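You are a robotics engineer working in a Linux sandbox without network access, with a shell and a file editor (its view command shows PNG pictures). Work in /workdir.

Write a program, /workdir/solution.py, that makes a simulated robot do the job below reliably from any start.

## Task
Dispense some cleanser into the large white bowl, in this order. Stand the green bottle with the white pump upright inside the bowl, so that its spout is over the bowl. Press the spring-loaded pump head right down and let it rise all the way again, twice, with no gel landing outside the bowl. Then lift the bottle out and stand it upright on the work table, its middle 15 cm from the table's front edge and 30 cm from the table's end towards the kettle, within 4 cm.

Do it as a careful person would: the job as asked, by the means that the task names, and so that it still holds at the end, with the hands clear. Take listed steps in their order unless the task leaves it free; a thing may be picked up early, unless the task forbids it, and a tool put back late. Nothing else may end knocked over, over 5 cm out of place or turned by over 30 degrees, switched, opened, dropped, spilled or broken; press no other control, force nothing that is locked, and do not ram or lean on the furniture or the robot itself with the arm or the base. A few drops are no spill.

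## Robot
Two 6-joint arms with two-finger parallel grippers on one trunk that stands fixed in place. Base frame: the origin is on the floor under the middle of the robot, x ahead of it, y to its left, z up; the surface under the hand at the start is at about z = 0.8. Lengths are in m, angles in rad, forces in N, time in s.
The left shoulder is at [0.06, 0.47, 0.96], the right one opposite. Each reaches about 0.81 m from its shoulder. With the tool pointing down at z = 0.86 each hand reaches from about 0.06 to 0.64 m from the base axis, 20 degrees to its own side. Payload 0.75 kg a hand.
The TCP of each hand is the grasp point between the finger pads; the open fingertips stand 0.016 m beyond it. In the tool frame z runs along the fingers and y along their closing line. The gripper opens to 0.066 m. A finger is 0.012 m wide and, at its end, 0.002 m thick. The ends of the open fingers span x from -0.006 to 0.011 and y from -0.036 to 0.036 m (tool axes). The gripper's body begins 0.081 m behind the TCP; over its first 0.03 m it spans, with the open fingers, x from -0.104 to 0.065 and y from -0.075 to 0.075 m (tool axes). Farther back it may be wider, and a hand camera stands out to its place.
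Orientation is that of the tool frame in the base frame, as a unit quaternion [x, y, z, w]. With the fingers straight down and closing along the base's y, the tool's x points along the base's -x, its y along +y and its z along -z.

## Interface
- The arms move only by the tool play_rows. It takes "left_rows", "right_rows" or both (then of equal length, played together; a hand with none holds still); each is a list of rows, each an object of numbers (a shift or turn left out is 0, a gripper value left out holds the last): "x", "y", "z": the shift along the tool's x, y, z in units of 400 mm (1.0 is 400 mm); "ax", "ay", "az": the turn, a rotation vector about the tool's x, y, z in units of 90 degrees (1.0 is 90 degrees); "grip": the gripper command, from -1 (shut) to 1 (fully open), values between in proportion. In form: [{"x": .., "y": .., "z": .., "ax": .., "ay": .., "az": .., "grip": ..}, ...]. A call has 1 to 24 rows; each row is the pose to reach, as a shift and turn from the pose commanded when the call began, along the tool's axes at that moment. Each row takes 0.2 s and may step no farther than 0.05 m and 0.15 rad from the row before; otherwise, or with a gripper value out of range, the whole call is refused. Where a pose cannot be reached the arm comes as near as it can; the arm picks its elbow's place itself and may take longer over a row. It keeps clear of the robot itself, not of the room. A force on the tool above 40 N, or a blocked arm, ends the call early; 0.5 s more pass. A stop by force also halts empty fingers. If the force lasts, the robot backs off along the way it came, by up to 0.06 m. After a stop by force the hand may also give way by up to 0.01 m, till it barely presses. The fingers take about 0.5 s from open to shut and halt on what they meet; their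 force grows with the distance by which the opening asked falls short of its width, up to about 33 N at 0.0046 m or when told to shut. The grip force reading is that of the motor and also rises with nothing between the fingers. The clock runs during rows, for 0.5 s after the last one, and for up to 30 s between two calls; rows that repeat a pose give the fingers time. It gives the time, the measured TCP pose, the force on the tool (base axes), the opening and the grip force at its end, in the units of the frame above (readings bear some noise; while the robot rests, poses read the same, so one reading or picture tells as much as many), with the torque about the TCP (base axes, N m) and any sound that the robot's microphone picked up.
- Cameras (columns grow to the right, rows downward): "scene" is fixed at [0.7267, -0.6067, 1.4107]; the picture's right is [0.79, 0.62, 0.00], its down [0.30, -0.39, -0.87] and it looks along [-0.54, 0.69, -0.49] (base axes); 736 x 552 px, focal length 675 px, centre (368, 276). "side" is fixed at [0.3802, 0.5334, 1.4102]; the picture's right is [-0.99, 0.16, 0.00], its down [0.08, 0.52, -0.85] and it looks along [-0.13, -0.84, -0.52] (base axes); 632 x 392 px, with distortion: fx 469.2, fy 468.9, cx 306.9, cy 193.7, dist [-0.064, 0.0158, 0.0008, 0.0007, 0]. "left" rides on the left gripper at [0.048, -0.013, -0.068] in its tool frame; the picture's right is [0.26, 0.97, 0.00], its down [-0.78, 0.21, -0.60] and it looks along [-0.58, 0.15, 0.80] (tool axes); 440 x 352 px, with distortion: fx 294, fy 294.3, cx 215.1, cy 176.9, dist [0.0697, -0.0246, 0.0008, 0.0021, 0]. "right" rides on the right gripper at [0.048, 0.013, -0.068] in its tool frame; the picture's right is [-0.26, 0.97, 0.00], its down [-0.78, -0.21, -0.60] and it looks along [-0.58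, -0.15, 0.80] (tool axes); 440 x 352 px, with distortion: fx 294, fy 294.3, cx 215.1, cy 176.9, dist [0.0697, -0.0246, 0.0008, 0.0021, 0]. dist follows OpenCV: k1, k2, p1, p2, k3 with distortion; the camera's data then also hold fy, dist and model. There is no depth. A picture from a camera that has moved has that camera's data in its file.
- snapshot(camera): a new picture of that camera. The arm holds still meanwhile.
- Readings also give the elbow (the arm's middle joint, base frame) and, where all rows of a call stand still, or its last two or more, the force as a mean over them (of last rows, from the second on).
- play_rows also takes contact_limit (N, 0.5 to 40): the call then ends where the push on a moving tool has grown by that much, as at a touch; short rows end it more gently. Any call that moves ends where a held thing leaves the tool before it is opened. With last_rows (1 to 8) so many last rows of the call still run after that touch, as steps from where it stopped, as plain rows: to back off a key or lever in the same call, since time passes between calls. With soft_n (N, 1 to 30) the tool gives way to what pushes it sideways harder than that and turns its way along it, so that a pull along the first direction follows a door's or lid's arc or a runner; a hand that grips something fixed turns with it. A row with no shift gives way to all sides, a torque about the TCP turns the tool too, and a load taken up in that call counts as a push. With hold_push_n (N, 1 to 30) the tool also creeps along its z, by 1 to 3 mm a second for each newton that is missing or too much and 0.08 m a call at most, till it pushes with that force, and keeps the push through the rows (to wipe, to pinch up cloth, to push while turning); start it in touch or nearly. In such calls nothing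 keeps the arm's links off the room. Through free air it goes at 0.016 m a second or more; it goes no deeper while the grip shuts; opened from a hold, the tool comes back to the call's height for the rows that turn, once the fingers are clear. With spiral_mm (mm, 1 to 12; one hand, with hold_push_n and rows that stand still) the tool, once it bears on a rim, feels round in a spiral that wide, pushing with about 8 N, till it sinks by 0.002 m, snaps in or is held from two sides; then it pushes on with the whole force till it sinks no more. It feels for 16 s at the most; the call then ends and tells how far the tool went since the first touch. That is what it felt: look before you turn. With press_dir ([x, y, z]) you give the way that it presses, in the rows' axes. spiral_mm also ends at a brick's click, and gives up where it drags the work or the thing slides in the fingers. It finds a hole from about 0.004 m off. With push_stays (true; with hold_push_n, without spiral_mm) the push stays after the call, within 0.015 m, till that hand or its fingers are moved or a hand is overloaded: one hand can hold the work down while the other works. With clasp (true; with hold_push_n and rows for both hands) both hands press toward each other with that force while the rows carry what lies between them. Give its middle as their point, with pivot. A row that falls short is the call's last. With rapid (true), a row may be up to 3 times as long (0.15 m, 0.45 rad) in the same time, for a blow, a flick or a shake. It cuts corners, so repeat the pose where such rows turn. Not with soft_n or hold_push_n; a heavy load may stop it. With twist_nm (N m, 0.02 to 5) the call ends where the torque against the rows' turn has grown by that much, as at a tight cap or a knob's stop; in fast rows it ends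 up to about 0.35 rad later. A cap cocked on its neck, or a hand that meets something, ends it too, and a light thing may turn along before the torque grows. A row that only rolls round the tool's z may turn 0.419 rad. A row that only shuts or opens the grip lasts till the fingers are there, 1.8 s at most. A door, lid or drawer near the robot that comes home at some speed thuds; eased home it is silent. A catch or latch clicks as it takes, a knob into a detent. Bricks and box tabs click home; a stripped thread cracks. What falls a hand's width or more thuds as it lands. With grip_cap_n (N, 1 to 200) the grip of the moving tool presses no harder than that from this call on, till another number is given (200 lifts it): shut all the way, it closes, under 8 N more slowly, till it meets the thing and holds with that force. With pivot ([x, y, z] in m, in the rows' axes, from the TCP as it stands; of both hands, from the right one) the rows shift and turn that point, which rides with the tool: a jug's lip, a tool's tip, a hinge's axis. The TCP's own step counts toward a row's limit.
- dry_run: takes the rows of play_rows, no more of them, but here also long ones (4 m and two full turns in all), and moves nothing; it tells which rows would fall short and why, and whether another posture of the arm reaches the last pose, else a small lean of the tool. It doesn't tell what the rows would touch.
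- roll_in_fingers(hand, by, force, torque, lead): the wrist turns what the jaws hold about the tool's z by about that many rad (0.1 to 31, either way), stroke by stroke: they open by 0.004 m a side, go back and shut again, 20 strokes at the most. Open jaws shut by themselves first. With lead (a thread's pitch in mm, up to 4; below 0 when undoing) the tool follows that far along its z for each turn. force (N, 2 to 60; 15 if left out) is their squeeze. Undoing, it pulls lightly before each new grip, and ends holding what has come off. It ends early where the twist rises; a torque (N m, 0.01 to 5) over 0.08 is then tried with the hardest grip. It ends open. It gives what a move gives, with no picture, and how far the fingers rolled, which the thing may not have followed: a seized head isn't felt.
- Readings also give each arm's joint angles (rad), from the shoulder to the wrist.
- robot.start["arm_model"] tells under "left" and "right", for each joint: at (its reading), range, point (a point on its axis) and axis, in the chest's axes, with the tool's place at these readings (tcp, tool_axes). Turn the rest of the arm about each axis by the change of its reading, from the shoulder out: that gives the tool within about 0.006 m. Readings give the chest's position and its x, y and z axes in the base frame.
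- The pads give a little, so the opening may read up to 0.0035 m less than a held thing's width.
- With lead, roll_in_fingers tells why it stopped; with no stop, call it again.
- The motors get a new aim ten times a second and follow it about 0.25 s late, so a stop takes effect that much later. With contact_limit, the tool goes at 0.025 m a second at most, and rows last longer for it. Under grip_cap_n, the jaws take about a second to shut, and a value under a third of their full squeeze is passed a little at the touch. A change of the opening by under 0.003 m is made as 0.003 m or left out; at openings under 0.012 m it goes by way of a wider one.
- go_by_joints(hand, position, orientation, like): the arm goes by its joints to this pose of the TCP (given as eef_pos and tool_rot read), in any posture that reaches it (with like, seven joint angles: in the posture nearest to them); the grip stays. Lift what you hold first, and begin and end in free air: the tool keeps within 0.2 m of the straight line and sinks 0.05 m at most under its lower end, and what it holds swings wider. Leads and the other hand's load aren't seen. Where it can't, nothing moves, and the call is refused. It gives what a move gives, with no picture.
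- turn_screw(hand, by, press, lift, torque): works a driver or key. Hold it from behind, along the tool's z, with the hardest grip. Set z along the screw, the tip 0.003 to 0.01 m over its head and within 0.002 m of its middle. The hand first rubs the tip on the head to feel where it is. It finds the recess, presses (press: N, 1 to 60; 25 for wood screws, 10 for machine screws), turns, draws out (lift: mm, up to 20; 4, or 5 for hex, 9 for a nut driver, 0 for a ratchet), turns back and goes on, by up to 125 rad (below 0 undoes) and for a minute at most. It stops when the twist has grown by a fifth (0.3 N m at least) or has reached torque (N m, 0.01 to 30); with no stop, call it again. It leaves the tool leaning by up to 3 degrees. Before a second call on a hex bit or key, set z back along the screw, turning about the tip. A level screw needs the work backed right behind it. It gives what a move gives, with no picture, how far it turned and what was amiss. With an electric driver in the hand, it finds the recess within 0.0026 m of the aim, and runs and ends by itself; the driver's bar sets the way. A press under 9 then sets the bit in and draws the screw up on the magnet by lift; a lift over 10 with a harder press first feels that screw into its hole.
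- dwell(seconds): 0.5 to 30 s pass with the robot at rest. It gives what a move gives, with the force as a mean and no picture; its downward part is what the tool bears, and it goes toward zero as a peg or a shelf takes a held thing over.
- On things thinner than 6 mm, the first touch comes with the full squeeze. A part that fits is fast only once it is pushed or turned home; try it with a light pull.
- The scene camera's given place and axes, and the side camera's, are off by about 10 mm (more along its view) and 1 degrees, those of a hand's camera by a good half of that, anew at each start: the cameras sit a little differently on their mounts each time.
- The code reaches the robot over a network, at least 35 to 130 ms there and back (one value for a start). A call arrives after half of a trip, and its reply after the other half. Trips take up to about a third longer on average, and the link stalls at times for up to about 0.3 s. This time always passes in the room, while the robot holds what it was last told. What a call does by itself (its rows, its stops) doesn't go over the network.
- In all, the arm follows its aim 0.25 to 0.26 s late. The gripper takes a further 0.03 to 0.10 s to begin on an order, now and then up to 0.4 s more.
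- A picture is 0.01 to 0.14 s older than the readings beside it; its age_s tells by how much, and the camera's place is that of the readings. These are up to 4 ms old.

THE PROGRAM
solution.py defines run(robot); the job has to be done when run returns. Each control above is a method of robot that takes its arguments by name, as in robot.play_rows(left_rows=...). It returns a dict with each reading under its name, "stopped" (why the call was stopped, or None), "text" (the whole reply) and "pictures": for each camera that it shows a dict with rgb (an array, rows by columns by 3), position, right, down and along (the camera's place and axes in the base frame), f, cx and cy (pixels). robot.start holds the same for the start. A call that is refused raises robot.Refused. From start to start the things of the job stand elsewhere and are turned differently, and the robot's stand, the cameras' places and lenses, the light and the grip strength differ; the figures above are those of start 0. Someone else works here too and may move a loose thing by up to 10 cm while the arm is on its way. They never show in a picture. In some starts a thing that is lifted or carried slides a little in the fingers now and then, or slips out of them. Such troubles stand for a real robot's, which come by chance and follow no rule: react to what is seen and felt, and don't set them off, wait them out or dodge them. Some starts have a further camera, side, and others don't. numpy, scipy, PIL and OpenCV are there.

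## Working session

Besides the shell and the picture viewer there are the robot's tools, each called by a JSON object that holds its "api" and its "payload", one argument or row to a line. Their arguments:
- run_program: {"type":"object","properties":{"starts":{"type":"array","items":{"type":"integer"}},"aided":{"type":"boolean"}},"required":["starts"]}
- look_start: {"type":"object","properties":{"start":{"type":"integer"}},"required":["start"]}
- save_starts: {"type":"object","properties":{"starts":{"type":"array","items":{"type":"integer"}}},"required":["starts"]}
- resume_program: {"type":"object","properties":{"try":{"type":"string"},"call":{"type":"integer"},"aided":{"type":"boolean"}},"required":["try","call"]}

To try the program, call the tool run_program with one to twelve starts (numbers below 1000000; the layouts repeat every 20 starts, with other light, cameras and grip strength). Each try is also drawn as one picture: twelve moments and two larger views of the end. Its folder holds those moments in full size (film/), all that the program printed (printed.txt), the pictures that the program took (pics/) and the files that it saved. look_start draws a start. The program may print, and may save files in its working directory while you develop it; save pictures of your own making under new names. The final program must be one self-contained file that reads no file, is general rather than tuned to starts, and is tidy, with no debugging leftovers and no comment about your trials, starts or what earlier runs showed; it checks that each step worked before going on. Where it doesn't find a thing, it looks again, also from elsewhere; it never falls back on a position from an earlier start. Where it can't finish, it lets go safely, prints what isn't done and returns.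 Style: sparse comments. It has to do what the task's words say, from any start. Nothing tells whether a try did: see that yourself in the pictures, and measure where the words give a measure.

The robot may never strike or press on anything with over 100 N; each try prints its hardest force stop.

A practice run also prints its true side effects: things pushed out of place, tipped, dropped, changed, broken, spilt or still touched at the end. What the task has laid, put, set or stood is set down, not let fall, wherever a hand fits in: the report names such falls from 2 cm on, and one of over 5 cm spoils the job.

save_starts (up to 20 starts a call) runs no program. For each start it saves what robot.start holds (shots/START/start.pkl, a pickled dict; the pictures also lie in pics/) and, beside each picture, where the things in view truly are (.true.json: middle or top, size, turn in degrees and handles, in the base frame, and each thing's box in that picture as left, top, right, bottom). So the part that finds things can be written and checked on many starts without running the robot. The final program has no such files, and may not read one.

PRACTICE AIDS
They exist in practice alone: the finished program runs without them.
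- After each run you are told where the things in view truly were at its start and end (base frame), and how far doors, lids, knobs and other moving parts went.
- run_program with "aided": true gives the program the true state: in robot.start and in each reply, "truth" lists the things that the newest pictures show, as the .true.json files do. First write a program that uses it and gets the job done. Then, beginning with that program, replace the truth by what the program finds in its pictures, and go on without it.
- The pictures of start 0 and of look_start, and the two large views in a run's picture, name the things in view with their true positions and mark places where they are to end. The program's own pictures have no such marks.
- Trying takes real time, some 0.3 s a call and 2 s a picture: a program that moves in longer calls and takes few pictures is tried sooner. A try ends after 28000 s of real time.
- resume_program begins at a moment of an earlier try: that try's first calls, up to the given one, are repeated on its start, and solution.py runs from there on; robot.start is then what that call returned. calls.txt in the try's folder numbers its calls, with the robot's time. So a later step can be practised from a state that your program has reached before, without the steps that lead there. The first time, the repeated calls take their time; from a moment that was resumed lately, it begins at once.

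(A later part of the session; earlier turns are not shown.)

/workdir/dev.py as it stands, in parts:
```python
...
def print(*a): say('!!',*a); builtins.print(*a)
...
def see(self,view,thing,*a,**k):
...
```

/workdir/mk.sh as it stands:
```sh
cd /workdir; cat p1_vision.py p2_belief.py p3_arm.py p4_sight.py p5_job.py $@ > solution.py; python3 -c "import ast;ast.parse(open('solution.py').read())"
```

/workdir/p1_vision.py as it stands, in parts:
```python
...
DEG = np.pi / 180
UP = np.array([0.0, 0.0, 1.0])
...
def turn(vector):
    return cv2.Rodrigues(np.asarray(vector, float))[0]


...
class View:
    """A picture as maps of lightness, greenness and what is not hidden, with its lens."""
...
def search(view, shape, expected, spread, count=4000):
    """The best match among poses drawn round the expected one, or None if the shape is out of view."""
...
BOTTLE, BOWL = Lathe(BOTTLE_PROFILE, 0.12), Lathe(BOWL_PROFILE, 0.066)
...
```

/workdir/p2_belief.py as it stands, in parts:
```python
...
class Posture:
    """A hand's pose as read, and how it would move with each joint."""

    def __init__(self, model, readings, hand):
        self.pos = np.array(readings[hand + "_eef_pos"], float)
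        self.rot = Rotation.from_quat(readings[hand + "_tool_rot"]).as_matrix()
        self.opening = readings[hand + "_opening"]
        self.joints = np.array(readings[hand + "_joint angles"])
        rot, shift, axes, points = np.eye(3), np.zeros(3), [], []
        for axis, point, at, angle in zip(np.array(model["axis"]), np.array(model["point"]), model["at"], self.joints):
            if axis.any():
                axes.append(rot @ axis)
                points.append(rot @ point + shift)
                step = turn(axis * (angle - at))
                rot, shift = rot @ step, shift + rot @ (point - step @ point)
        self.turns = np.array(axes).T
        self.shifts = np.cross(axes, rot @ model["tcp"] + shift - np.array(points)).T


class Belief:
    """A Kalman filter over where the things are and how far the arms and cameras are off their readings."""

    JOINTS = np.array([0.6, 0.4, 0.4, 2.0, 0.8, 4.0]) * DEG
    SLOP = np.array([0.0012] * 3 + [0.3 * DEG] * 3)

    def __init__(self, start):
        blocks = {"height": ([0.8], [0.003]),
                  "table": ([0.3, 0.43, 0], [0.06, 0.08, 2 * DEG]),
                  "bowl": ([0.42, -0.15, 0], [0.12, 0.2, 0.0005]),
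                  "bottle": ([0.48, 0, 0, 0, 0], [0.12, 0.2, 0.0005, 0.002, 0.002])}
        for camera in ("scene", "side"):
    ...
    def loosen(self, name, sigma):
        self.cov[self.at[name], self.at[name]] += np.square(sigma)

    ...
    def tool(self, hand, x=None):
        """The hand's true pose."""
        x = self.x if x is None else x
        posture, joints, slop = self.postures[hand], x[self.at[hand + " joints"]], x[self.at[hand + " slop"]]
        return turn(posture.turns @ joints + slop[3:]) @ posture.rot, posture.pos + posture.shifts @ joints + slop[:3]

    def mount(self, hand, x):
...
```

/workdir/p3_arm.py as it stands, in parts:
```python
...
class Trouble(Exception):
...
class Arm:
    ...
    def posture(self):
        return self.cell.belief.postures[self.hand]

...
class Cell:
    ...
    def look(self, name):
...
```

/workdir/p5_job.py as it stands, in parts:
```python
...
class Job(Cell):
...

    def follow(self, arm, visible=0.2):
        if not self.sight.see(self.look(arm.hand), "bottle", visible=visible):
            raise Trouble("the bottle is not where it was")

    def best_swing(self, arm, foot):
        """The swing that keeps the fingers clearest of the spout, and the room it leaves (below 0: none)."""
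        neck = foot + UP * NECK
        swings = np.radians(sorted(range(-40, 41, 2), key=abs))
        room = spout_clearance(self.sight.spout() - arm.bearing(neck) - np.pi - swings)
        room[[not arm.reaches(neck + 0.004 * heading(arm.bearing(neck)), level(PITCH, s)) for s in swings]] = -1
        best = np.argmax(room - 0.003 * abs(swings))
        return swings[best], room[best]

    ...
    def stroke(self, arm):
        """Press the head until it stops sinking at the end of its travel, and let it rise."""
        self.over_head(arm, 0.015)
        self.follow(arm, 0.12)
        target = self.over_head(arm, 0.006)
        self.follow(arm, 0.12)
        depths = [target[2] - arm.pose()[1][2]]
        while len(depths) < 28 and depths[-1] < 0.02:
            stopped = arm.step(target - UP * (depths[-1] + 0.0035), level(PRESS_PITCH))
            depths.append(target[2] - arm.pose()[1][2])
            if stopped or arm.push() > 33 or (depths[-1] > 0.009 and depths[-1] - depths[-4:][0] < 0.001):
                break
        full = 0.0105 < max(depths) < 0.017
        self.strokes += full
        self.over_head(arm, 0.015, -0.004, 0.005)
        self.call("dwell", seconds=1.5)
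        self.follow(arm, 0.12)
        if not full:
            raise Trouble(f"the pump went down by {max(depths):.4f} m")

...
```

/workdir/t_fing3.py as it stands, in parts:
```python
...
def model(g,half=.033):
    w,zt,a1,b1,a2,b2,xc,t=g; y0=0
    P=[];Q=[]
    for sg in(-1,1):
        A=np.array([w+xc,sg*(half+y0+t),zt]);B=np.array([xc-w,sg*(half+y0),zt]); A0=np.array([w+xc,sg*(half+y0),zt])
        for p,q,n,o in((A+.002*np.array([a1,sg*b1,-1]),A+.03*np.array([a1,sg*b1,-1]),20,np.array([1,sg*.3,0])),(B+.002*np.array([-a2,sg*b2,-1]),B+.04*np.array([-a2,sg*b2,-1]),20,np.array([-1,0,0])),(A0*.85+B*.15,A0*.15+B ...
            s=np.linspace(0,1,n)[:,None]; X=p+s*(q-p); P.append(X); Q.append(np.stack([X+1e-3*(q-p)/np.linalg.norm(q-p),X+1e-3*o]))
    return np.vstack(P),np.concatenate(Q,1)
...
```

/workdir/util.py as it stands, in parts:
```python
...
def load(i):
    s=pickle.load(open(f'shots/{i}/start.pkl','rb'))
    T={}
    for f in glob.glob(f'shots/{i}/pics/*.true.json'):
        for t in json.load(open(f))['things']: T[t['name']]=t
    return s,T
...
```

{"api": "run_program", "payload": {
  "starts": [21,25,26,34,35],
  "aided": true
}}

```text
start 21: the program ran to its end; ended at 300 s after 251 calls; force stops 0; side effects: none; picture: runs/014_start21/film.png
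truly, at the start (base frame, m): cleanser bottle middle [0.544, 0.068, 0.871], turned -64.0 degrees; splash bowl middle [0.458, -0.115, 0.833], turned -91.0 degrees; cleanser pump middle [0.548, 0.06, 0.975], slid to -0.0 (shut 0.0, open 0.013); work table top [0.708, -0.219, 0.8], turned 180.0 degrees
truly, at the end (base frame, m): cleanser bottle middle [0.483, 0.14, 0.871], turned -31.0 degrees; splash bowl middle [0.458, -0.115, 0.833], turned -91.0 degrees; cleanser pump middle [0.49, 0.135, 0.975], slid to -0.0 (shut 0.0, open 0.013); work table top [0.708, -0.219, 0.8], turned 180.0 degrees
truly, parts that move: cleanser pump slides from 0 (shut) to 13 (open) mm: -0 at the start, -0 to 13 on the way, -0 at the end; work table brush drawer slides from 0 (shut) to 328 (open) mm: 0 at the start, 0 to 0 on the way, 0 at the end; timer dial turns from 0 (shut) to 180 (open) degrees: 0 at the start, 0 to 0 on the way, 0 at the end; work table mask drawer slides from 0 (shut) to 328 (open) mm: -0 at the start, -0 to -0 on the way, -0 at the end
Trouble: the bottle is not where it was
Trouble: the bottle is not where it was
Done: pumped twice into the bowl, and the bottle stands at its place.

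start 25: the program ran to its end; ended at 330 s after 247 calls; force stops 0; side effects: none; picture: runs/014_start25/film.png
truly, at the start (base frame, m): cleanser bottle middle [0.572, 0.056, 0.871], turned -45.0 degrees; splash bowl middle [0.473, -0.25, 0.833], turned 110.0 degrees; cleanser pump middle [0.578, 0.05, 0.975], slid to -0.0 (shut 0.0, open 0.013); work table top [0.708, -0.219, 0.8], turned 180.0 degrees
truly, at the end (base frame, m): cleanser bottle middle [0.474, -0.247, 0.878], turned -77.0 degrees; splash bowl middle [0.473, -0.25, 0.833], turned 110.0 degrees; cleanser pump middle [0.476, -0.256, 0.982], slid to -0.0 (shut 0.0, open 0.013); work table top [0.708, -0.219, 0.8], turned 180.0 degrees; work table mask drawer middle [0.525, -0.219, 0.689], slid to -0.0 (shut 0.0, open 0.328); timer dial middle [0.655, -0.115, 0.837], turned to 0.0 degrees (shut 0.0, open 180.0); wind-up timer middle [0.655, -0.115, 0.814], turned -90.0 degrees; mask practice form middle [0.725, -0.275, 0.838], turned 180.0 degrees; lower mask half middle [0.663, -0.55, 0.805], its own corners [[0.621, -0.496, 0.804], [0.621, -0.604, 0.804], [0.702, -0.657, 0.804], [0.703, -0.444, 0.804]], 100% lying open
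truly, parts that move: cleanser pump slides from 0 (shut) to 13 (open) mm: -0 at the start, -0 to 13 on the way, -0 at the end; work table brush drawer slides from 0 (shut) to 328 (open) mm: 0 at the start, 0 to 0 on the way, 0 at the end; timer dial turns from 0 (shut) to 180 (open) degrees: 0 at the start, 0 to 0 on the way, 0 at the end; work table mask drawer slides from 0 (shut) to 328 (open) mm: -0 at the start, -0 to -0 on the way, -0 at the end
Trouble: the bottle is not where it was
Trouble: the bottle is not where it was
Trouble: the bottle is not where it was
Trouble: the bottle is not where it was
Trouble: the bottle is not where it was
Not done

start 26: the program ran to its end; ended at 245 s after 147 calls; force stops 0; side effects: none; picture: runs/014_start26/film.png
truly, at the start (base frame, m): cleanser bottle middle [0.598, 0.061, 0.871], turned -27.0 degrees; splash bowl middle [0.446, -0.195, 0.833], turned 159.0 degrees; cleanser pump middle [0.606, 0.057, 0.975], slid to -0.0 (shut 0.0, open 0.013); work table top [0.708, -0.219, 0.8], turned -180.0 degrees
truly, at the end (base frame, m): cleanser bottle middle [0.402, -0.009, 0.871], turned -48.0 degrees; splash bowl middle [0.446, -0.195, 0.833], turned 159.0 degrees; cleanser pump middle [0.408, -0.016, 0.975], slid to -0.0 (shut 0.0, open 0.013); work table top [0.708, -0.219, 0.8], turned -180.0 degrees; timer dial middle [0.655, -0.115, 0.837], turned to 0.0 degrees (shut 0.0, open 180.0); wind-up timer middle [0.655, -0.115, 0.814], turned -90.0 degrees; work table mask drawer middle [0.525, -0.219, 0.689], slid to -0.0 (shut 0.0, open 0.328); work table brush drawer middle [0.525, 0.18, 0.689], slid to 0.0 (shut 0.0, open 0.328); mask practice form middle [0.725, -0.275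, 0.838], turned -180.0 degrees
truly, parts that move: cleanser pump slides from 0 (shut) to 13 (open) mm: -0 at the start, -0 to -0 on the way, -0 at the end; work table brush drawer slides from 0 (shut) to 328 (open) mm: 0 at the start, 0 to 0 on the way, 0 at the end; timer dial turns from 0 (shut) to 180 (open) degrees: 0 at the start, 0 to 0 on the way, 0 at the end; work table mask drawer slides from 0 (shut) to 328 (open) mm: -0 at the start, -0 to -0 on the way, -0 at the end; mist pump slides from 0 (shut) to 6 (open) mm: -0 at the start, -0 to -0 on the way, -0 at the end
Trouble: the bottle is not where it was
Trouble: the bottle is not where it was
Trouble: the bottle is not where it was
Trouble: the bottle is not where it was
Trouble: the bottle is not where it was
Not done

start 34: the program ran to its end; ended at 323 s after 272 calls; force stops 0; side effects: none; picture: runs/014_start34/film.png
truly, at the start (base frame, m): cleanser bottle middle [0.57, 0.037, 0.871], turned 73.0 degrees; splash bowl middle [0.506, -0.174, 0.833], turned -93.0 degrees; cleanser pump middle [0.573, 0.045, 0.975], slid to -0.0 (shut 0.0, open 0.013); work table top [0.708, -0.219, 0.8], turned -180.0 degrees
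truly, at the end (base frame, m): cleanser bottle middle [0.483, 0.138, 0.871], turned 59.0 degrees; splash bowl middle [0.506, -0.174, 0.833], turned -93.0 degrees; cleanser pump middle [0.487, 0.145, 0.975], slid to -0.0 (shut 0.0, open 0.013); work table top [0.708, -0.219, 0.8], turned -180.0 degrees
truly, parts that move: cleanser pump slides from 0 (shut) to 13 (open) mm: -0 at the start, -0 to 13 on the way, -0 at the end; work table brush drawer slides from 0 (shut) to 328 (open) mm: 0 at the start, 0 to 0 on the way, 0 at the end; timer dial turns from 0 (shut) to 180 (open) degrees: 0 at the start, 0 to 0 on the way, 0 at the end; work table mask drawer slides from 0 (shut) to 328 (open) mm: -0 at the start, -0 to -0 on the way, -0 at the end
Done: pumped twice into the bowl, and the bottle stands at its place.

start 35: the program ran to its end; ended at 208 s after 177 calls; force stops 0; side effects: none; picture: runs/014_start35/film.png
truly, at the start (base frame, m): cleanser bottle middle [0.466, 0.035, 0.871], turned -110.0 degrees; splash bowl middle [0.409, -0.271, 0.833], turned 164.0 degrees; cleanser pump middle [0.463, 0.027, 0.975], slid to -0.0 (shut 0.0, open 0.013); work table top [0.658, -0.219, 0.8], turned 180.0 degrees
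truly, at the end (base frame, m): cleanser bottle middle [0.432, 0.14, 0.871], turned -123.0 degrees; splash bowl middle [0.409, -0.271, 0.833], turned 164.0 degrees; cleanser pump middle [0.427, 0.133, 0.975], slid to -0.0 (shut 0.0, open 0.013); work table top [0.658, -0.219, 0.8], turned 180.0 degrees
truly, parts that move: cleanser pump slides from 0 (shut) to 13 (open) mm: -0 at the start, -0 to 13 on the way, -0 at the end; timer dial turns from 0 (shut) to 180 (open) degrees: 0 at the start, 0 to 0 on the way, 0 at the end; work table mask drawer slides from 0 (shut) to 328 (open) mm: -0 at the start, -0 to -0 on the way, -0 at the end; work table brush drawer slides from 0 (shut) to 328 (open) mm: 0 at the start, 0 to 0 on the way, 0 at the end
Done: pumped twice into the bowl, and the bottle stands at its place.
```

```bash
cd /workdir; python3 t_sum.py 014; grep -h maxrss runs/014*/dev.txt
```

```text
21(L1) t300 picks3 strokes2 err[3. 0.] maxtilt4 peaks[13.0, 13.0] | the bottle is not where it was ; the bottle is not where it was | DONE
25(L5) t330 picks4 strokes3 err[  -6. -387.] maxtilt3 peaks[13.0, 13.0] | the bottle is not where it was ; the bottle is not where it was ; the bottle is not where it was ; the bottle is not where it was ; the bottle is not where it was ; Not done | NOT DONE
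26(L6) t244 picks6 strokes0 err[ -78. -149.] maxtilt3 peaks[] | the bottle is not where it was ; the bottle is not where it was ; the bottle is not where it was ; the bottle is not where it was ; the bottle is not where it was ; Not done | NOT DONE
34(L14) t322 picks4 strokes2 err[ 3. -2.] maxtilt3 peaks[13.0, 13.0] |  | DONE
35(L15) t208 picks2 strokes2 err[2. 0.] maxtilt3 peaks[13.0, 13.0] |  | DONE
maxrss MB 190 cpu 72
maxrss MB 189 cpu 83
maxrss MB 188 cpu 64
maxrss MB 188 cpu 58
maxrss MB 187 cpu 49
```

```bash
cd /workdir && for s in 21 25 26; do echo "--- $s"; grep -B2 'MISS.*bottle' runs/014_start$s/dev.txt | grep -v '^--' | grep -v ' d0 ' | cut -c1-135; done
```

```text
--- 21
#93 108 r d17 [ 460.4 -112.6 1014.3] [57. -0.  0.] q [0.  0.8] F [-0. -1. -8.] 0.0025  [0.46, -0.116, 0.878] 0 -0.0
#94 109 r d12 [ 462.  -111.9 1030.1] [54. -1.  0.] q [-0.   0.8] F [10.  8. -1.] 0.0025  [0.46, -0.116, 0.878] 0 -0.0
     MISS [35] right bottle q0.79 v0.11 mis-1 [ 459.3 -111.8  808.1] [ 0.  -0.2] spout 279
#136 162 r d17 [ 460.6 -112.4 1012.7] [57. -0.  0.] q [0.  0.8] F [ 3.  2. -5.] 0.0025  [0.46, -0.115, 0.878] 0 -0.0
#137 162 r d16 [ 460.2 -113.6 1029.1] [55. -1.  0.] q [-0.   0.8] F [ 3.  2. -4.] 0.0025  [0.46, -0.115, 0.878] 0 -0.0
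     MISS [46] right bottle q0.80 v0.12 mis-1 [ 459.7 -113.2  807.9] [-0. -0.] spout 279
--- 25
#148 171 r d13 [ 476.3 -247.1 1019.2] [57. -2.  0.] q [0.  0.8] F [ 3.  1. -6.] 0.0042  [0.474, -0.248, 0.878] 0 -0.0
#149 172 r d8 [ 477.6 -246.3 1031.2] [54. -2.  0.] q [0.  0.7] F [11.  5.  0.] 0.0042  [0.474, -0.248, 0.878] 0 -0.0
     MISS [50] right bottle q1.00 v0.10 mis-1 [ 475.3 -246.9  809.1] [ 0.1 -0.2] spout 285
     see [55] right bottle q0.82 v0.73 mis3 [ 475.5 -246.6  805.1] [-0. -0.] spout 282
#165 203 r d69 [ 363.  -292.9  970.7] [21.  1.  1.] q [-0.  -0.5] F [ 1. -1.  9.] 0.0657  [0.474, -0.248, 0.878] 0 -0.0
     MISS [56] right bottle q0.89 v0.53 mis27 [ 475.5 -246.6  805.1] [-0. -0.] spout 282
#189 245 r d80 [ 467.  -248.7 1024.3] [56. -1. -0.] q [0.  0.7] F [-12.  -5.  -4.] 0.0025  [0.474, -0.248, 0.878] 0 -0.0
#190 246 r d6 [ 472.7 -247.4 1027.6] [55. -2.  1.] q [-0.   0.7] F [-13.  -6.  -5.] 0.0025  [0.474, -0.248, 0.878] 0 -0.0
     MISS [65] right bottle q0.89 v0.12 mis-1 [ 475.5 -246.4  808.5] [-0.1 -0.3] spout 282
#229 296 r d16 [ 475.6 -247.2 1018.9] [56. -2.  1.] q [0.  0.8] F [ 4.  2. -7.] 0.0027  [0.474, -0.247, 0.878] 0 -0.0
#230 297 r d8 [ 476.  -246.5 1030.8] [54. -2.  0.] q [0.  0.7] F [12.  7.  1.] 0.0027  [0.474, -0.247, 0.878] 0 -0.0
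     MISS [76] right bottle q1.00 v0.10 mis-1 [ 475.2 -246.2  808.3] [-0.1 -0.3] spout 282
     see [81] right bottle q0.82 v0.73 mis2 [ 474.5 -246.5  805.2] [0. 0.] spout 282
#246 330 r d68 [ 361.9 -293.9  971.7] [21.  1.  1.] q [-0.  -0.5] F [ 2. -0.  8.] 0.0659  [0.474, -0.247, 0.878] 0 -0.0
     MISS [82] right bottle q0.92 v0.53 mis37 [ 474.5 -246.5  805.2] [0. 0.] spout 282
--- 26
     see [23] right bottle q0.81 v0.65 mis9 [412.6  -3.5 802.2] [-0.3 -0. ] spout 321
#62 94 r d73 [ 342.6 -104.4  959.5] [22. -1. -1.] q [ 0.  -0.5] F [0. 2. 7.] 0.0659  [0.402, -0.009, 0.871] 0 -0.0
     MISS [24] right bottle q0.89 v0.53 mis28 [412.6  -3.5 802.2] [-0.3 -0. ] spout 321
     see [29] right bottle q0.85 v0.68 mis2 [409.7  -2.3 801.2] [-0.  0.] spout 312
#83 132 r d68 [ 343.4 -104.8  959.9] [22. -1. -1.] q [ 0.  -0.5] F [1. 3. 7.] 0.0659  [0.402, -0.009, 0.871] 0 -0.0
     MISS [30] right bottle q0.84 v0.53 mis28 [409.7  -2.3 801.2] [-0.  0.] spout 312
     see [35] right bottle q0.83 v0.69 mis1 [408.5  -3.1 800.7] [-0.  0.] spout 312
#104 170 r d67 [ 339.8 -103.4  959. ] [22. -0. -1.] q [ 0.  -0.5] F [0. 3. 7.] 0.0659  [0.402, -0.009, 0.871] 0 -0.0
     MISS [36] right bottle q0.87 v0.54 mis41 [408.5  -3.1 800.7] [-0.  0.] spout 312
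     see [41] right bottle q0.82 v0.68 mis1 [407.4  -2.6 800.5] [-0.  0.] spout 309
#125 206 r d67 [ 342.1 -106.   959.3] [22. -1. -1.] q [ 0.  -0.5] F [3. 0. 8.] 0.0659  [0.402, -0.009, 0.871] 0 -0.0
     MISS [42] right bottle q0.85 v0.53 mis43 [407.4  -2.6 800.5] [-0.  0.] spout 309
     see [47] right bottle q0.83 v0.68 mis0 [407.2  -2.8 800.3] [-0.  0.] spout 312
#146 244 r d67 [ 339.5 -103.3  958.2] [22. -0. -1.] q [-0.  -0.5] F [0. 3. 8.] 0.0659  [0.402, -0.009, 0.871] 0 -0.0
     MISS [48] right bottle q0.87 v0.54 mis50 [407.2  -2.8 800.3] [-0.  0.] spout 312
```

```bash
cd /workdir && ls runs/014_start26/pics | head -8; cat runs/014_start26/pics/$(ls runs/014_start26/pics | grep json | sed -n 6p) | tr -d ' \n'; echo; cat util.py | head -40; head -5 runs/014_start26/calls.txt | cut -c1-200
```

```text
000_left.json
000_left.png
000_right.json
000_right.png
000_scene.json
000_scene.png
000_side.json
000_side.png
{"position":[0.1943,0.2219,1.2106],"right":[0.4423,0.896,-0.0384],"down":[0.6967,-0.3164,0.6438],"along":[0.5648,-0.3116,-0.7642],"f":294.0,"cx":215.1,"cy":176.9,"fy":294.3,"dist":[0.0697,-0.0246,0.0008,0.0021,0],"model":"radial","age_s":0.022}
import json,pickle,glob,numpy as np,cv2
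def load(i):
    s=pickle.load(open(f'shots/{i}/start.pkl','rb'))
    T={}
    for f in glob.glob(f'shots/{i}/pics/*.true.json'):
        for t in json.load(open(f))['things']: T[t['name']]=t
    return s,T
def proj(c,P):
    P=np.atleast_2d(P)-np.array(c['position'])
    z=P@np.array(c['along']); x=P@np.array(c['right'])/z; y=P@np.array(c['down'])/z
    if c.get('dist') is not None:
        k1,k2,p1,p2,k3=c['dist']; r2=x*x+y*y; g=1+k1*r2+k2*r2**2+k3*r2**3
        x,y=x*g+2*p1*x*y+p2*(r2+2*x*x), y*g+p1*(r2+2*y*y)+2*p2*x*y
    return np.stack([c['cx']+c['f']*x,c['cy']+c.get('fy',c['f'])*y],-1)
1 3.6 s play_rows
2 6.1 s play_rows
3 6.2 s snapshot
4 6.4 s snapshot
5 6.5 s snapshot
```

```bash
cd /workdir && ls runs/014_start26/pics | sed -n 9,16p | tr '\n' ' '; cat > t_geo.py <<'E'
# for each hand view with the bottle standing: camera pose error (read -> true) implied by the match, using truth
import sys,pickle,glob,json,numpy as np,cv2
exec(open('p1_vision.py').read()); exec(open('p2_belief.py').read())
np.set_printoptions(precision=1,suppress=True,linewidth=200)
d=sys.argv[1]; hand=sys.argv[2]
start,LOG=pickle.load(open(d+'/log.pkl','rb')); S=pickle.load(open(d+'/seen.pkl','rb'))
def things(r):
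    t=r.get('truth') or []; t=t['things'] if isinstance(t,dict) else t
    return {x['name']:x for x in t}
for n,e in enumerate(LOG,1):
    if e['control']!='snapshot' or e['args']['camera']!=hand: continue
    f=glob.glob(f'{d}/pics/{n:03d}_{hand}.png')
    if not f: continue
    c=json.load(open(f[0][:-3]+'json')); c['rgb']=cv2.imread(f[0])[:,:,::-1]
    v=View(hand,c); T=things(e).get('cleanser bottle')
    if not T or T.get('tilt',0)>0 or e[hand+'_opening']<0.04: continue
    foot=np.array(T['centre'])-[0,0,.071]
    exp=(v.rot.T, v.rot.T@(foot-v.pos))
    mid=exp[0]@BOTTLE.middle+exp[1]
    if mid[2]>0.33: continue
    J=np.block([[np.eye(3),-np.cross(np.eye(3),mid).T*-1*-1],[np.zeros((3,3)),np.eye(3)]])
    spread=J@np.diag(np.square([.008]*3+[4*DEG]*3))@J.T
    m=search(v,BOTTLE,exp,spread,8000)
    if not m or m.quality<.6: continue
    P=Posture(start['arm_model'][hand],e,hand)
    seen_mid=v.rot@m.middle+v.pos; ax=v.rot@m.rot[:,2]
    print(n,'q',P.joints[[0,1,3,4,5,6]].round(2),f'{m.quality:.2f} dist{np.linalg.norm(m.middle):.2f} miderr(tool)',P.rot.T@(seen_mid-foot-BOTTLE.middle)*1000,'tilt(tool)',np.degrees(P.rot.T@np.cross(UP,ax)),'F',np.round(e[hand+'_contact_force']))
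E
python3 t_geo.py runs/014_start26 right | head -14; python3 t_geo.py runs/014_start26 left | head -14
```

```text
004_right.json 004_right.png 005_left.json 005_left.png 006_scene.json 006_scene.png 007_side.json 007_side.png 124 q [ 0.9 -0.2  2.1 -0.   0.4 -0.1] 0.82 dist0.26 miderr(tool) [-5.9 14.  -0.6] tilt(tool) [ 3.2 -0.7 -3.3] F [-1.  2.  6.]
126 q [ 0.9  0.   2.4  0.  -0.5 -0.1] 0.86 dist0.19 miderr(tool) [-5.9 30.7 -2.7] tilt(tool) [ 1.6 -0.7 -3.8] F [3. 0. 8.]
17 q [ 0.6  0.3  2.   0.  -0.3  0.1] 0.74 dist0.27 miderr(tool) [21.8 16.7 -7.7] tilt(tool) [ 2.3 -2.9 -4.7] F [ 3. -2.  7.]
20 q [ 0.6  0.5  1.9 -0.  -0.6  0.1] 0.76 dist0.20 miderr(tool) [14.1 39.3 -2.2] tilt(tool) [ 1.3 -2.2 -4.1] F [-12.   8.   5.]
```

```bash
cd /workdir && python3 - <<'E'
import pickle,glob
start,LOG=pickle.load(open('runs/014_start26/log.pkl','rb'))
print([(n,e['args']['camera'][0:2]) for n,e in enumerate(LOG,1) if e['control']=='snapshot'][:24])
print([f.split('/')[-1][:6] for f in sorted(glob.glob('runs/014_start26/pics/*.png'))][4:28])
E
```

```text
[(3, 'ri'), (4, 'le'), (5, 'sc'), (6, 'si'), (8, 'le'), (9, 'sc'), (10, 'si'), (14, 'le'), (17, 'le'), (20, 'le'), (23, 'le'), (25, 'le'), (28, 'le'), (30, 'le'), (33, 'le'), (35, 'le'), (38, 'le'), (41, 'le'), (47, 'le'), (50, 'le'), (55, 'le'), (61, 'ri'), (63, 'ri'), (75, 'ri')]
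['004_ri', '005_le', '006_sc', '007_si', '010_le', '011_sc', '012_si', '017_le', '020_le', '024_le', '027_le', '030_le', '033_le', '035_le', '039_le', '042_le', '045_le', '049_le', '056_le', '059_le', '065_le', '074_ri', '076_ri', '091_ri']
```

```bash
cd /workdir && python3 - <<'E'
s=open('t_geo.py').read()
s=s.replace("for n,e in enumerate(LOG,1):\n    if e['control']!='snapshot' or e['args']['camera']!=hand: continue\n    f=glob.glob(f'{d}/pics/{n:03d}_{hand}.png')\n    if not f: continue\n",
"PICS=sorted(glob.glob(d+'/pics/*.png'))[len(start_pics:=glob.glob(d+'/pics/000*.png')):]\nfor (n,e),f0 in zip([(n,e) for n,e in enumerate(LOG,1) if e['control']=='snapshot'],PICS):\n    if e['args']['camera']!=hand: continue\n    f=[f0]; assert hand in f0\n")
open('t_geo.py','w').write(s)
E
python3 t_geo.py runs/014_start26 right | head -8; echo; python3 t_geo.py runs/014_start26 left | head -8; echo;  python3 t_geo.py runs/014_start25 right | head -14
```

```text
61 q [ 0.9 -0.2  2.1 -0.   0.4 -0.1] 0.82 dist0.26 miderr(tool) [-4.7 12.9 -0.4] tilt(tool) [ 3.2 -1.1 -3.3] F [-0.  1.  6.]
63 q [ 0.9  0.   2.4  0.  -0.5 -0.1] 0.86 dist0.19 miderr(tool) [-4.8 30.  -3.6] tilt(tool) [ 1.5 -0.6 -3.7] F [0. 2. 7.]
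82 q [ 0.9 -0.2  2.1 -0.   0.4 -0.1] 0.86 dist0.26 miderr(tool) [-5.9 13.7 -0.9] tilt(tool) [ 3.2 -1.3 -3.3] F [0. 0. 7.]
84 q [ 0.9  0.   2.4  0.  -0.5 -0.1] 0.83 dist0.19 miderr(tool) [-4.9 29.2 -3.7] tilt(tool) [ 1.5 -0.4 -3.7] F [1. 3. 7.]
103 q [ 0.9 -0.2  2.1 -0.   0.4 -0.1] 0.82 dist0.26 miderr(tool) [-5.9 14.  -0.6] tilt(tool) [ 3.2 -0.7 -3.3] F [-0.  0.  7.]
105 q [ 0.9  0.   2.4  0.  -0.5 -0.1] 0.86 dist0.19 miderr(tool) [-5.9 30.7 -2.4] tilt(tool) [ 1.6 -0.7 -3.8] F [0. 3. 7.]
124 q [ 0.9 -0.2  2.1 -0.   0.4 -0.1] 0.80 dist0.26 miderr(tool) [-6.  13.5 -0.9] tilt(tool) [ 3.2 -0.1 -3.4] F [-1.  2.  6.]
126 q [ 0.9  0.   2.4  0.  -0.5 -0.1] 0.85 dist0.19 miderr(tool) [-5.2 30.4 -3.7] tilt(tool) [ 1.4 -0.5 -3.5] F [3. 0. 8.]

14 q [ 0.7  0.1  1.8 -0.   0.5  0. ] 0.74 dist0.27 miderr(tool) [25.3 13.   2.1] tilt(tool) [ 3.6 -3.4 -3.3] F [-1.  1.  5.]
17 q [ 0.6  0.3  2.   0.  -0.3  0.1] 0.76 dist0.20 miderr(tool) [13.8 39.4  1. ] tilt(tool) [ 1.9 -2.1 -3.9] F [ 3. -2.  7.]
20 q [ 0.6  0.5  1.9 -0.  -0.6  0.1] 0.85 dist0.17 miderr(tool) [12.5 43.5  0.7] tilt(tool) [ 0.8  2.5 -4.4] F [-12.   8.   5.]
23 q [ 0.6  0.5  1.8 -0.  -0.5  0.1] 0.86 dist0.12 miderr(tool) [11.3 37.9  0. ] tilt(tool) [ 0.9  2.9 -4.8] F [-14.  10.   4.]
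25 q [ 0.6  0.6  1.6 -0.  -0.4  0.1] 0.79 dist0.09 miderr(tool) [10.1 34.2  0. ] tilt(tool) [ 0.9  2.9 -5. ] F [-16.  11.   3.]
28 q [ 0.6  0.7  1.5  0.  -0.3  0.1] 0.84 dist0.07 miderr(tool) [ 9.3 31.7 -0.3] tilt(tool) [ 1.   2.8 -5.1] F [-16.  12.   4.]
55 q [ 0.9  0.2  2.2 -0.  -0.5  0.2] 0.86 dist0.15 miderr(tool) [10.1 37.7 -0.9] tilt(tool) [ 1.2  2.5 -4.2] F [ 10. -14.  -6.]

59 q [ 0.9 -0.2  2.1 -0.   0.5  0.1] 0.85 dist0.25 miderr(tool) [ 15.4  -6.4 -11.1] tilt(tool) [-3.9 -0.3  3.7] F [1. 1. 6.]
61 q [ 0.9  0.1  2.3 -0.  -0.4  0.1] 0.90 dist0.19 miderr(tool) [  9.8 -22.9 -13.6] tilt(tool) [-1.8  1.3  4.8] F [1. 3. 7.]
63 q [ 0.9  0.2  2.3  0.2 -0.8  0. ] 0.85 dist0.16 miderr(tool) [  7.2 -23.5 -11.5] tilt(tool) [-1.1  1.2  4.8] F [ -6. -10.   5.]
66 q [ 0.9  0.3  2.1  0.2 -0.7 -0. ] 0.86 dist0.12 miderr(tool) [  7.3 -19.3 -12.3] tilt(tool) [-1.   1.2  4.8] F [-7. -9.  4.]
68 q [ 0.9  0.4  2.   0.2 -0.6 -0. ] 0.82 dist0.08 miderr(tool) [  7.3 -16.6 -13.1] tilt(tool) [-1.   1.5  5.2] F [-10. -11.   3.]
74 q [ 0.9  0.4  1.9  0.2 -0.6 -0. ] 0.83 dist0.07 miderr(tool) [  6.7 -15.2 -12.8] tilt(tool) [-1.2  1.5  5.3] F [ 8. 13. -8.]
107 q [ 0.5  0.1  2.4  0.  -0.7  0.1] 0.85 dist0.06 miderr(tool) [  6.9 -13.4 -12.1] tilt(tool) [-1.3  1.3  4.8] F [4. 1. 2.]
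112 q [ 0.4 -0.1  2.6 -0.  -0.6  0.1] 0.92 dist0.15 miderr(tool) [  7.9 -17.4 -11.6] tilt(tool) [-1.3  1.5  4.7] F [12.  8. -5.]
119 q [ 0.5 -0.3  2.  -0.   0.8  0.1] 0.86 dist0.21 miderr(tool) [ 13.    7.3 -10.2] tilt(tool) [-4.2  0.6  3.1] F [-10.  -7.  -7.]
164 q [ 0.5 -0.6  2.4  0.   0.6  0. ] 0.80 dist0.25 miderr(tool) [14.4 -2.8 -9.1] tilt(tool) [-4.1 -0.4  3.6] F [10.  6.  4.]
166 q [ 0.5 -0.3  2.7 -0.  -0.5  0.1] 0.89 dist0.19 miderr(tool) [ 11.  -25.8 -12.1] tilt(tool) [-1.4  0.2  3.8] F [ 1. -1.  9.]
187 q [ 0.5 -0.2  2.   0.   0.8  0.1] 0.90 dist0.21 miderr(tool) [13.9  6.  -9.7] tilt(tool) [-4.2  0.2  2.6] F [4. 2. 7.]
206 q [ 0.5 -0.3  2.   0.   0.8  0.1] 0.90 dist0.21 miderr(tool) [ 13.7   6.6 -10. ] tilt(tool) [-4.1  0.3  2.7] F [0. 2. 8.]
245 q [ 0.5 -0.6  2.4  0.   0.6  0.1] 0.82 dist0.26 miderr(tool) [14.3 -3.8 -8.9] tilt(tool) [-4.1 -0.6  3.6] F [7. 6. 3.]
```

```bash
cd /workdir && python3 - <<'E'
s=open('t_geo.py').read()
s=s[:s.index("    seen_mid=")].replace("PICS=sorted","OBS=[]\nPICS=sorted")+'''    OBS.append((n,v,m,P,foot,e))
pickle.dump([(n,v.rot,v.pos,m.middle,m.rot,m.information/max(1,m.hits.sum()/12),P.joints,P.turns,P.shifts,foot,np.array(e[hand+'_contact_force'])) for n,v,m,P,foot,e in OBS]+[(start['arm_model'][hand],Belief.JOINTS)],open(f"v/obs_{d.split('start')[1]}_{hand}.pkl",'wb'))
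'''
open('t_geo2.py','w').write(s)
E
for a in "26 right" "26 left" "25 right" "25 left" "21 right" "21 left" "34 right" "34 left" "35 right"; do set -- $a; python3 t_geo2.py runs/014_start$1 $2; done
cat > t_geo3.py <<'E'
import pickle,glob,numpy as np,sys
from scipy.optimize import least_squares
exec(open('p1_vision.py').read())
np.set_printoptions(precision=1,suppress=True,linewidth=200)
def fk(model,q):
    rot,shift=np.eye(3),np.zeros(3)
    for axis,point,at,a in zip(np.array(model['axis']),np.array(model['point']),model['at'],q):
        if axis.any():
            st=turn(axis*(a-at)); rot,shift=rot@st,shift+rot@(point-st@point)
    return rot,shift+[0,0,.96]-rot@[0,0,.96]
for f in sorted(glob.glob('v/obs_*.pkl')):
    O=pickle.load(open(f,'rb')); model,_=O.pop()
    if len(O)<6: continue
    def res(x,show=False):
        out=[]
        for n,R,p,mid,mrot,info,q,_,_,foot,F in O:
            dq=np.zeros(7); dq[[0,1,3,4,5,6]]=x[:6]
            R0,s0=fk(model,q); R1,s1=fk(model,q+dq)
            dR=R1@R0.T; cR=dR@R; cp=dR@(p-s0)+s1
            cp=cp+cR@x[6:9]; cR=cR@turn(x[9:12])
            e=cR@mid+cp-foot-BOTTLE.middle; t=np.cross(UP,cR@mrot[:,2])
            out+=list(e/0.0015)+list(t[:2]/DEG/0.7)
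            if show: print('  ',n,q[[0,1,3,4,5]],e*1000,np.degrees(t[:2]),F.round())
        return np.r_[out,x/np.r_[np.array([1,1,1,4,2,5])*DEG,[.005]*3,[.5*DEG]*3]]
    r=least_squares(res,np.zeros(12),loss='soft_l1')
    print(f,len(O),'joints',np.degrees(r.x[:6]),'mount',r.x[6:9]*1000,np.degrees(r.x[9:]),'rms mm',np.sqrt(np.mean(r.fun[:-12].reshape(-1,5)[:,:3]**2,0))*1.5)
    if len(sys.argv)>1 and sys.argv[1] in f: res(r.x,True)
E
python3 t_geo3.py 26_r
```

```text
v/obs_21_left.pkl 16 joints [-0.1 -0.2 -0.3  0.1  1.5  1.2] mount [-1.2 -7.5  3.8] [ 0.1 -0.  -0. ] rms mm [0.5 0.4 0.5]
v/obs_21_right.pkl 10 joints [ 0.2  0.1  0.3 -0.8 -1.3 -3.4] mount [1.4 1.9 3.3] [-0.2  0.2  0.1] rms mm [0.4 0.2 0.3]
v/obs_25_left.pkl 8 joints [ 0.7 -0.1 -0.2 -1.2  0.1 -2.2] mount [-0.  -7.6 -8.5] [-0.1 -0.2 -0.1] rms mm [0.5 0.4 0.3]
v/obs_25_right.pkl 15 joints [ 0.5  0.6 -0.8 -3.8 -0.8 -2.8] mount [ 5.1 -2.2  9.4] [0.6 0.5 0.2] rms mm [1.6 2.1 0.2]
v/obs_26_left.pkl 7 joints [ 2.   0.1 -0.2 -5.5 -2.3 -0.8] mount [-4.2  3.2  2.4] [ 0. -0.  0.] rms mm [0.3 0.6 0.3]
v/obs_26_right.pkl 10 joints [-1.8 -0.4 -0.2  4.   1.3  1.3] mount [-2.8 -3.1  1.7] [ 0.  -0.1 -0.1] rms mm [0.3 0.4 0.2]
   61 [ 0.9 -0.2  2.1 -0.   0.4] [-0.3  0.3 -0.3] [ 0.4 -0.2] [-0.  1.  6.]
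   63 [ 0.9  0.   2.4  0.  -0.5] [-0.1 -0.5 -0.1] [-0.1  0.1] [0. 2. 7.]
   82 [ 0.9 -0.2  2.1 -0.   0.4] [0.1 0.  0.1] [ 0.5 -0.3] [0. 0. 7.]
   84 [ 0.9  0.   2.3  0.  -0.5] [ 0.3 -0.9 -0.1] [-0.3  0.3] [1. 3. 7.]
   103 [ 0.9 -0.2  2.1 -0.   0.4] [ 0.2  0.3 -0. ] [0.  0.1] [-0.  0.  7.]
   105 [ 0.9  0.   2.4  0.  -0.5] [0.1 0.8 0.1] [-0.1 -0.1] [0. 3. 7.]
   124 [ 0.9 -0.2  2.1 -0.   0.4] [ 0.4 -0.1  0.2] [-0.5  0.3] [-1.  2.  6.]
   126 [ 0.9  0.   2.4  0.  -0.5] [-0.3 -0.2  0.1] [-0.1  0.3] [3. 0. 8.]
   145 [ 0.9 -0.2  2.1 -0.   0.4] [ 0.2 -0.1  0.3] [ 0.2 -0.1] [-1.  2.  6.]
   147 [ 0.9  0.   2.4 -0.  -0.5] [-0.6  0.3 -0.2] [-0.2 -0.2] [0. 3. 8.]
v/obs_34_left.pkl 16 joints [ 1.  -0.4 -0.1 -1.6 -1.9 -2.9] mount [ 2.  -3.5 -1. ] [ 0.9 -0.6 -0.3] rms mm [1.9 1.4 0.4]
v/obs_34_right.pkl 17 joints [ 0.5  0.5 -0.2 -3.1  0.7  3.2] mount [ 6.6 -2.6 -5.8] [0.1 0.4 0.2] rms mm [0.8 0.8 0.7]
v/obs_35_right.pkl 17 joints [ 0.5  0.3 -0.1 -1.2 -0.2  1. ] mount [ 2.4 -5.7  1.2] [-0.3  0.3  0.2] rms mm [1.2 1.4 0.4]
```

```bash
cd /workdir && python3 - <<'E'
s=open('p2_belief.py').read()
old=s[s.index("        self.turns = np.array(axes).T"):s.index("\n\nclass Belief")]
new='''        self.axes, self.points = np.array(axes), np.array(points) - (rot @ model["tcp"] + shift)

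    def bent(self, offsets):
        """The pose with the joints turned on by these offsets."""
        rot, shift = np.eye(3), np.zeros(3)
        for axis, point, offset in zip(self.axes, self.points, offsets):
            step = turn(axis * offset)
            rot, shift = rot @ step, shift + rot @ (point - step @ point)
        return rot @ self.rot, self.pos + shift
'''
s=s.replace(old,new)
s=s.replace('''        posture, joints, slop = self.postures[hand], x[self.at[hand + " joints"]], x[self.at[hand + " slop"]]
        return turn(posture.turns @ joints + slop[3:]) @ posture.rot, posture.pos + posture.shifts @ joints + slop[:3]
''','''        (rot, pos), slop = self.postures[hand].bent(x[self.at[hand + " joints"]]), x[self.at[hand + " slop"]]
        return turn(slop[3:]) @ rot, pos + slop[:3]
''')
s=s.replace("[0.6, 0.4, 0.4, 2.0, 0.8, 4.0]","[1.1, 0.5, 0.5, 3.0, 1.4, 3.5]")
s=s.replace('"""A hand\'s pose as read, and how it would move with each joint."""','"""A hand\'s pose as read, with the axes of its joints."""')
open('p2_belief.py','w').write(s)
s=open('p5_job.py').read()
old=s[s.index("    def follow("):s.index("    def best_swing(")]
new='''    def follow(self, arm, visible=0.2):
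        """Look at the standing bottle from the hand, allowing for more error if need be."""
        view = self.look(arm.hand)
        if self.sight.see(view, "bottle", visible=visible):
            return
        self.belief.loosen("bottle", [0.008, 0.008, 0.001, DEG, DEG])
        self.belief.loosen(arm.hand + " slop", 2 * Belief.SLOP)
        if not self.sight.see(view, "bottle", 0.6, visible):
            raise Trouble("the bottle is not where it was")

'''
s=s.replace(old,new).replace("self.follow(arm, 0.12)","self.follow(arm, 0.06)")
open('p5_job.py','w').write(s)
E
sh mk.sh dev.py
```

```text
(no output)
```

{"api": "run_program", "payload": {
  "starts": [25,26,28,31,32,37],
  "aided": true
}}

```text
start 25: the program ran to its end; ended at 363 s after 301 calls; force stops 0; side effects: none; picture: runs/015_start25/film.png
truly, at the start (base frame, m): cleanser bottle middle [0.572, 0.056, 0.871], turned -45.0 degrees; splash bowl middle [0.473, -0.25, 0.833], turned 110.0 degrees; cleanser pump middle [0.578, 0.05, 0.975], slid to -0.0 (shut 0.0, open 0.013); work table top [0.708, -0.219, 0.8], turned 180.0 degrees
truly, at the end (base frame, m): cleanser bottle middle [0.48, 0.14, 0.871], turned -26.0 degrees; splash bowl middle [0.473, -0.25, 0.833], turned 110.0 degrees; cleanser pump middle [0.488, 0.136, 0.975], slid to -0.0 (shut 0.0, open 0.013); work table top [0.708, -0.219, 0.8], turned 180.0 degrees
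truly, parts that move: cleanser pump slides from 0 (shut) to 13 (open) mm: -0 at the start, -0 to 13 on the way, -0 at the end; work table brush drawer slides from 0 (shut) to 328 (open) mm: 0 at the start, 0 to 0 on the way, 0 at the end; timer dial turns from 0 (shut) to 180 (open) degrees: 0 at the start, 0 to 0 on the way, 0 at the end; work table mask drawer slides from 0 (shut) to 328 (open) mm: -0 at the start, -0 to -0 on the way, -0 at the end
Trouble: the bottle is not where it was
Done: pumped twice into the bowl, and the bottle stands at its place.

start 26: the program ran to its end; ended at 341 s after 270 calls; force stops 0; side effects: none; picture: runs/015_start26/film.png
truly, at the start (base frame, m): cleanser bottle middle [0.598, 0.061, 0.871], turned -27.0 degrees; splash bowl middle [0.446, -0.195, 0.833], turned 159.0 degrees; cleanser pump middle [0.606, 0.057, 0.975], slid to -0.0 (shut 0.0, open 0.013); work table top [0.708, -0.219, 0.8], turned -180.0 degrees
truly, at the end (base frame, m): cleanser bottle middle [0.475, 0.135, 0.871], turned -22.0 degrees; splash bowl middle [0.446, -0.195, 0.833], turned 159.0 degrees; cleanser pump middle [0.483, 0.131, 0.975], slid to -0.0 (shut 0.0, open 0.013); work table top [0.708, -0.219, 0.8], turned -180.0 degrees
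truly, parts that move: cleanser pump slides from 0 (shut) to 13 (open) mm: -0 at the start, -0 to 13 on the way, -0 at the end; work table brush drawer slides from 0 (shut) to 328 (open) mm: 0 at the start, 0 to 0 on the way, 0 at the end; timer dial turns from 0 (shut) to 180 (open) degrees: 0 at the start, 0 to 0 on the way, 0 at the end; work table mask drawer slides from 0 (shut) to 328 (open) mm: -0 at the start, -0 to -0 on the way, -0 at the end; mist pump slides from 0 (shut) to 6 (open) mm: -0 at the start, -0 to -0 on the way, -0 at the end
Done: pumped twice into the bowl, and the bottle stands at its place.

start 28: the program ran to its end; ended at 262 s after 206 calls; force stops 0; side effects: none; picture: runs/015_start28/film.png
truly, at the start (base frame, m): cleanser bottle middle [0.469, 0.066, 0.871], turned 132.0 degrees; splash bowl middle [0.41, -0.113, 0.833], turned 6.0 degrees; cleanser pump middle [0.463, 0.072, 0.975], slid to -0.0 (shut 0.0, open 0.013); work table top [0.658, -0.219, 0.8], turned 180.0 degrees; timer dial middle [0.605, -0.115, 0.837], turned to 0.0 degrees (shut 0.0, open 180.0)
truly, at the end (base frame, m): cleanser bottle middle [0.429, 0.139, 0.871], turned 131.0 degrees; splash bowl middle [0.41, -0.113, 0.833], turned 6.0 degrees; cleanser pump middle [0.423, 0.146, 0.975], slid to -0.0 (shut 0.0, open 0.013); work table top [0.658, -0.219, 0.8], turned 180.0 degrees
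truly, parts that move: cleanser pump slides from 0 (shut) to 13 (open) mm: -0 at the start, -0 to 13 on the way, -0 at the end; timer dial turns from 0 (shut) to 180 (open) degrees: 0 at the start, 0 to 0 on the way, 0 at the end; work table brush drawer slides from 0 (shut) to 328 (open) mm: 0 at the start, 0 to 0 on the way, 0 at the end; work table mask drawer slides from 0 (shut) to 328 (open) mm: -0 at the start, -0 to -0 on the way, -0 at the end
Trouble: the bottle is not where it was
Done: pumped twice into the bowl, and the bottle stands at its place.

start 31: the program ran to its end; ended at 249 s after 206 calls; force stops 0; side effects: none; picture: runs/015_start31/film.png
truly, at the start (base frame, m): cleanser bottle middle [0.478, 0.033, 0.871], turned 84.0 degrees; splash bowl middle [0.429, -0.201, 0.833], turned -171.0 degrees; cleanser pump middle [0.479, 0.041, 0.975], slid to -0.0 (shut 0.0, open 0.013); work table top [0.658, -0.219, 0.8], turned 180.0 degrees
truly, at the end (base frame, m): cleanser bottle middle [0.43, 0.139, 0.871], turned 51.0 degrees; splash bowl middle [0.429, -0.2, 0.833], turned -171.0 degrees; cleanser pump middle [0.436, 0.146, 0.975], slid to -0.0 (shut 0.0, open 0.013); work table top [0.658, -0.219, 0.8], turned 180.0 degrees
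truly, parts that move: cleanser pump slides from 0 (shut) to 13 (open) mm: -0 at the start, -0 to 13 on the way, -0 at the end; timer dial turns from 0 (shut) to 180 (open) degrees: 0 at the start, 0 to 0 on the way, 0 at the end; work table mask drawer slides from 0 (shut) to 328 (open) mm: -0 at the start, -0 to -0 on the way, -0 at the end; work table brush drawer slides from 0 (shut) to 328 (open) mm: 0 at the start, 0 to 0 on the way, 0 at the end
Trouble: the right hand was stopped
Done: pumped twice into the bowl, and the bottle stands at its place.

start 32: the program ran to its end; ended at 376 s after 237 calls; force stops 0; side effects: cleanser tipped; picture: runs/015_start32/film.png
truly, at the start (base frame, m): cleanser bottle middle [0.533, -0.002, 0.871], turned 49.0 degrees; splash bowl middle [0.44, -0.184, 0.833], turned -81.0 degrees; cleanser pump middle [0.539, 0.004, 0.975], slid to -0.0 (shut 0.0, open 0.013); work table top [0.658, -0.269, 0.8], turned -180.0 degrees; timer dial middle [0.605, -0.165, 0.837], turned to 0.0 degrees (shut 0.0, open 180.0); wind-up timer middle [0.605, -0.165, 0.814], turned -90.0 degrees
truly, at the end (base frame, m): cleanser bottle middle [0.567, 0.173, 0.836], turned 165.0 degrees; splash bowl middle [0.44, -0.184, 0.833], turned -81.0 degrees; cleanser pump middle [0.588, 0.276, 0.842], slid to -0.0 (shut 0.0, open 0.013); work table top [0.658, -0.269, 0.8], turned -180.0 degrees; timer dial middle [0.605, -0.165, 0.837], turned to 0.0 degrees (shut 0.0, open 180.0); wind-up timer middle [0.605, -0.165, 0.814], turned -90.0 degrees; measuring jug middle [0.66, 0.24, 0.872], turned -80.0 degrees
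truly, parts that move: cleanser pump slides from 0 (shut) to 13 (open) mm: -0 at the start, -0 to 13 on the way, -0 at the end; timer dial turns from 0 (shut) to 180 (open) degrees: 0 at the start, 0 to 0 on the way, 0 at the end; work table mask drawer slides from 0 (shut) to 328 (open) mm: -0 at the start, -0 to -0 on the way, -0 at the end; work table brush drawer slides from 0 (shut) to 328 (open) mm: 0 at the start, 0 to 0 on the way, 0 at the end
Trouble: the right hand was stopped
Trouble: no upright bottle is to be seen
Trouble: no upright bottle is to be seen
Trouble: no upright bottle is to be seen
Trouble: no upright bottle is to be seen
Not done

start 37: the program ran to its end; ended at 210 s after 175 calls; force stops 0; side effects: none; picture: runs/015_start37/film.png
truly, at the start (base frame, m): cleanser bottle middle [0.505, 0.031, 0.871], turned -8.0 degrees; splash bowl middle [0.313, -0.147, 0.833], turned -132.0 degrees; cleanser pump middle [0.514, 0.03, 0.975], slid to -0.0 (shut 0.0, open 0.013); work table top [0.608, -0.219, 0.8], turned 180.0 degrees; timer dial middle [0.555, -0.115, 0.837], turned to 0.0 degrees (shut 0.0, open 180.0); wind-up timer middle [0.555, -0.115, 0.814], turned -90.0 degrees
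truly, at the end (base frame, m): cleanser bottle middle [0.383, 0.136, 0.871], turned -20.0 degrees; splash bowl middle [0.313, -0.147, 0.833], turned -132.0 degrees; cleanser pump middle [0.391, 0.133, 0.975], slid to -0.0 (shut 0.0, open 0.013); work table top [0.608, -0.219, 0.8], turned 180.0 degrees; timer dial middle [0.555, -0.115, 0.837], turned to 0.0 degrees (shut 0.0, open 180.0)
truly, parts that move: cleanser pump slides from 0 (shut) to 13 (open) mm: -0 at the start, -0 to 13 on the way, -0 at the end; timer dial turns from 0 (shut) to 180 (open) degrees: 0 at the start, 0 to 0 on the way, 0 at the end; work table brush drawer slides from 0 (shut) to 328 (open) mm: 0 at the start, 0 to 0 on the way, 0 at the end; mist pump slides from 0 (shut) to 6 (open) mm: -0 at the start, -0 to -0 on the way, -0 at the end; work table mask drawer slides from 0 (shut) to 328 (open) mm: -0 at the start, -0 to -0 on the way, -0 at the end
Done: pumped twice into the bowl, and the bottle stands at its place.
```

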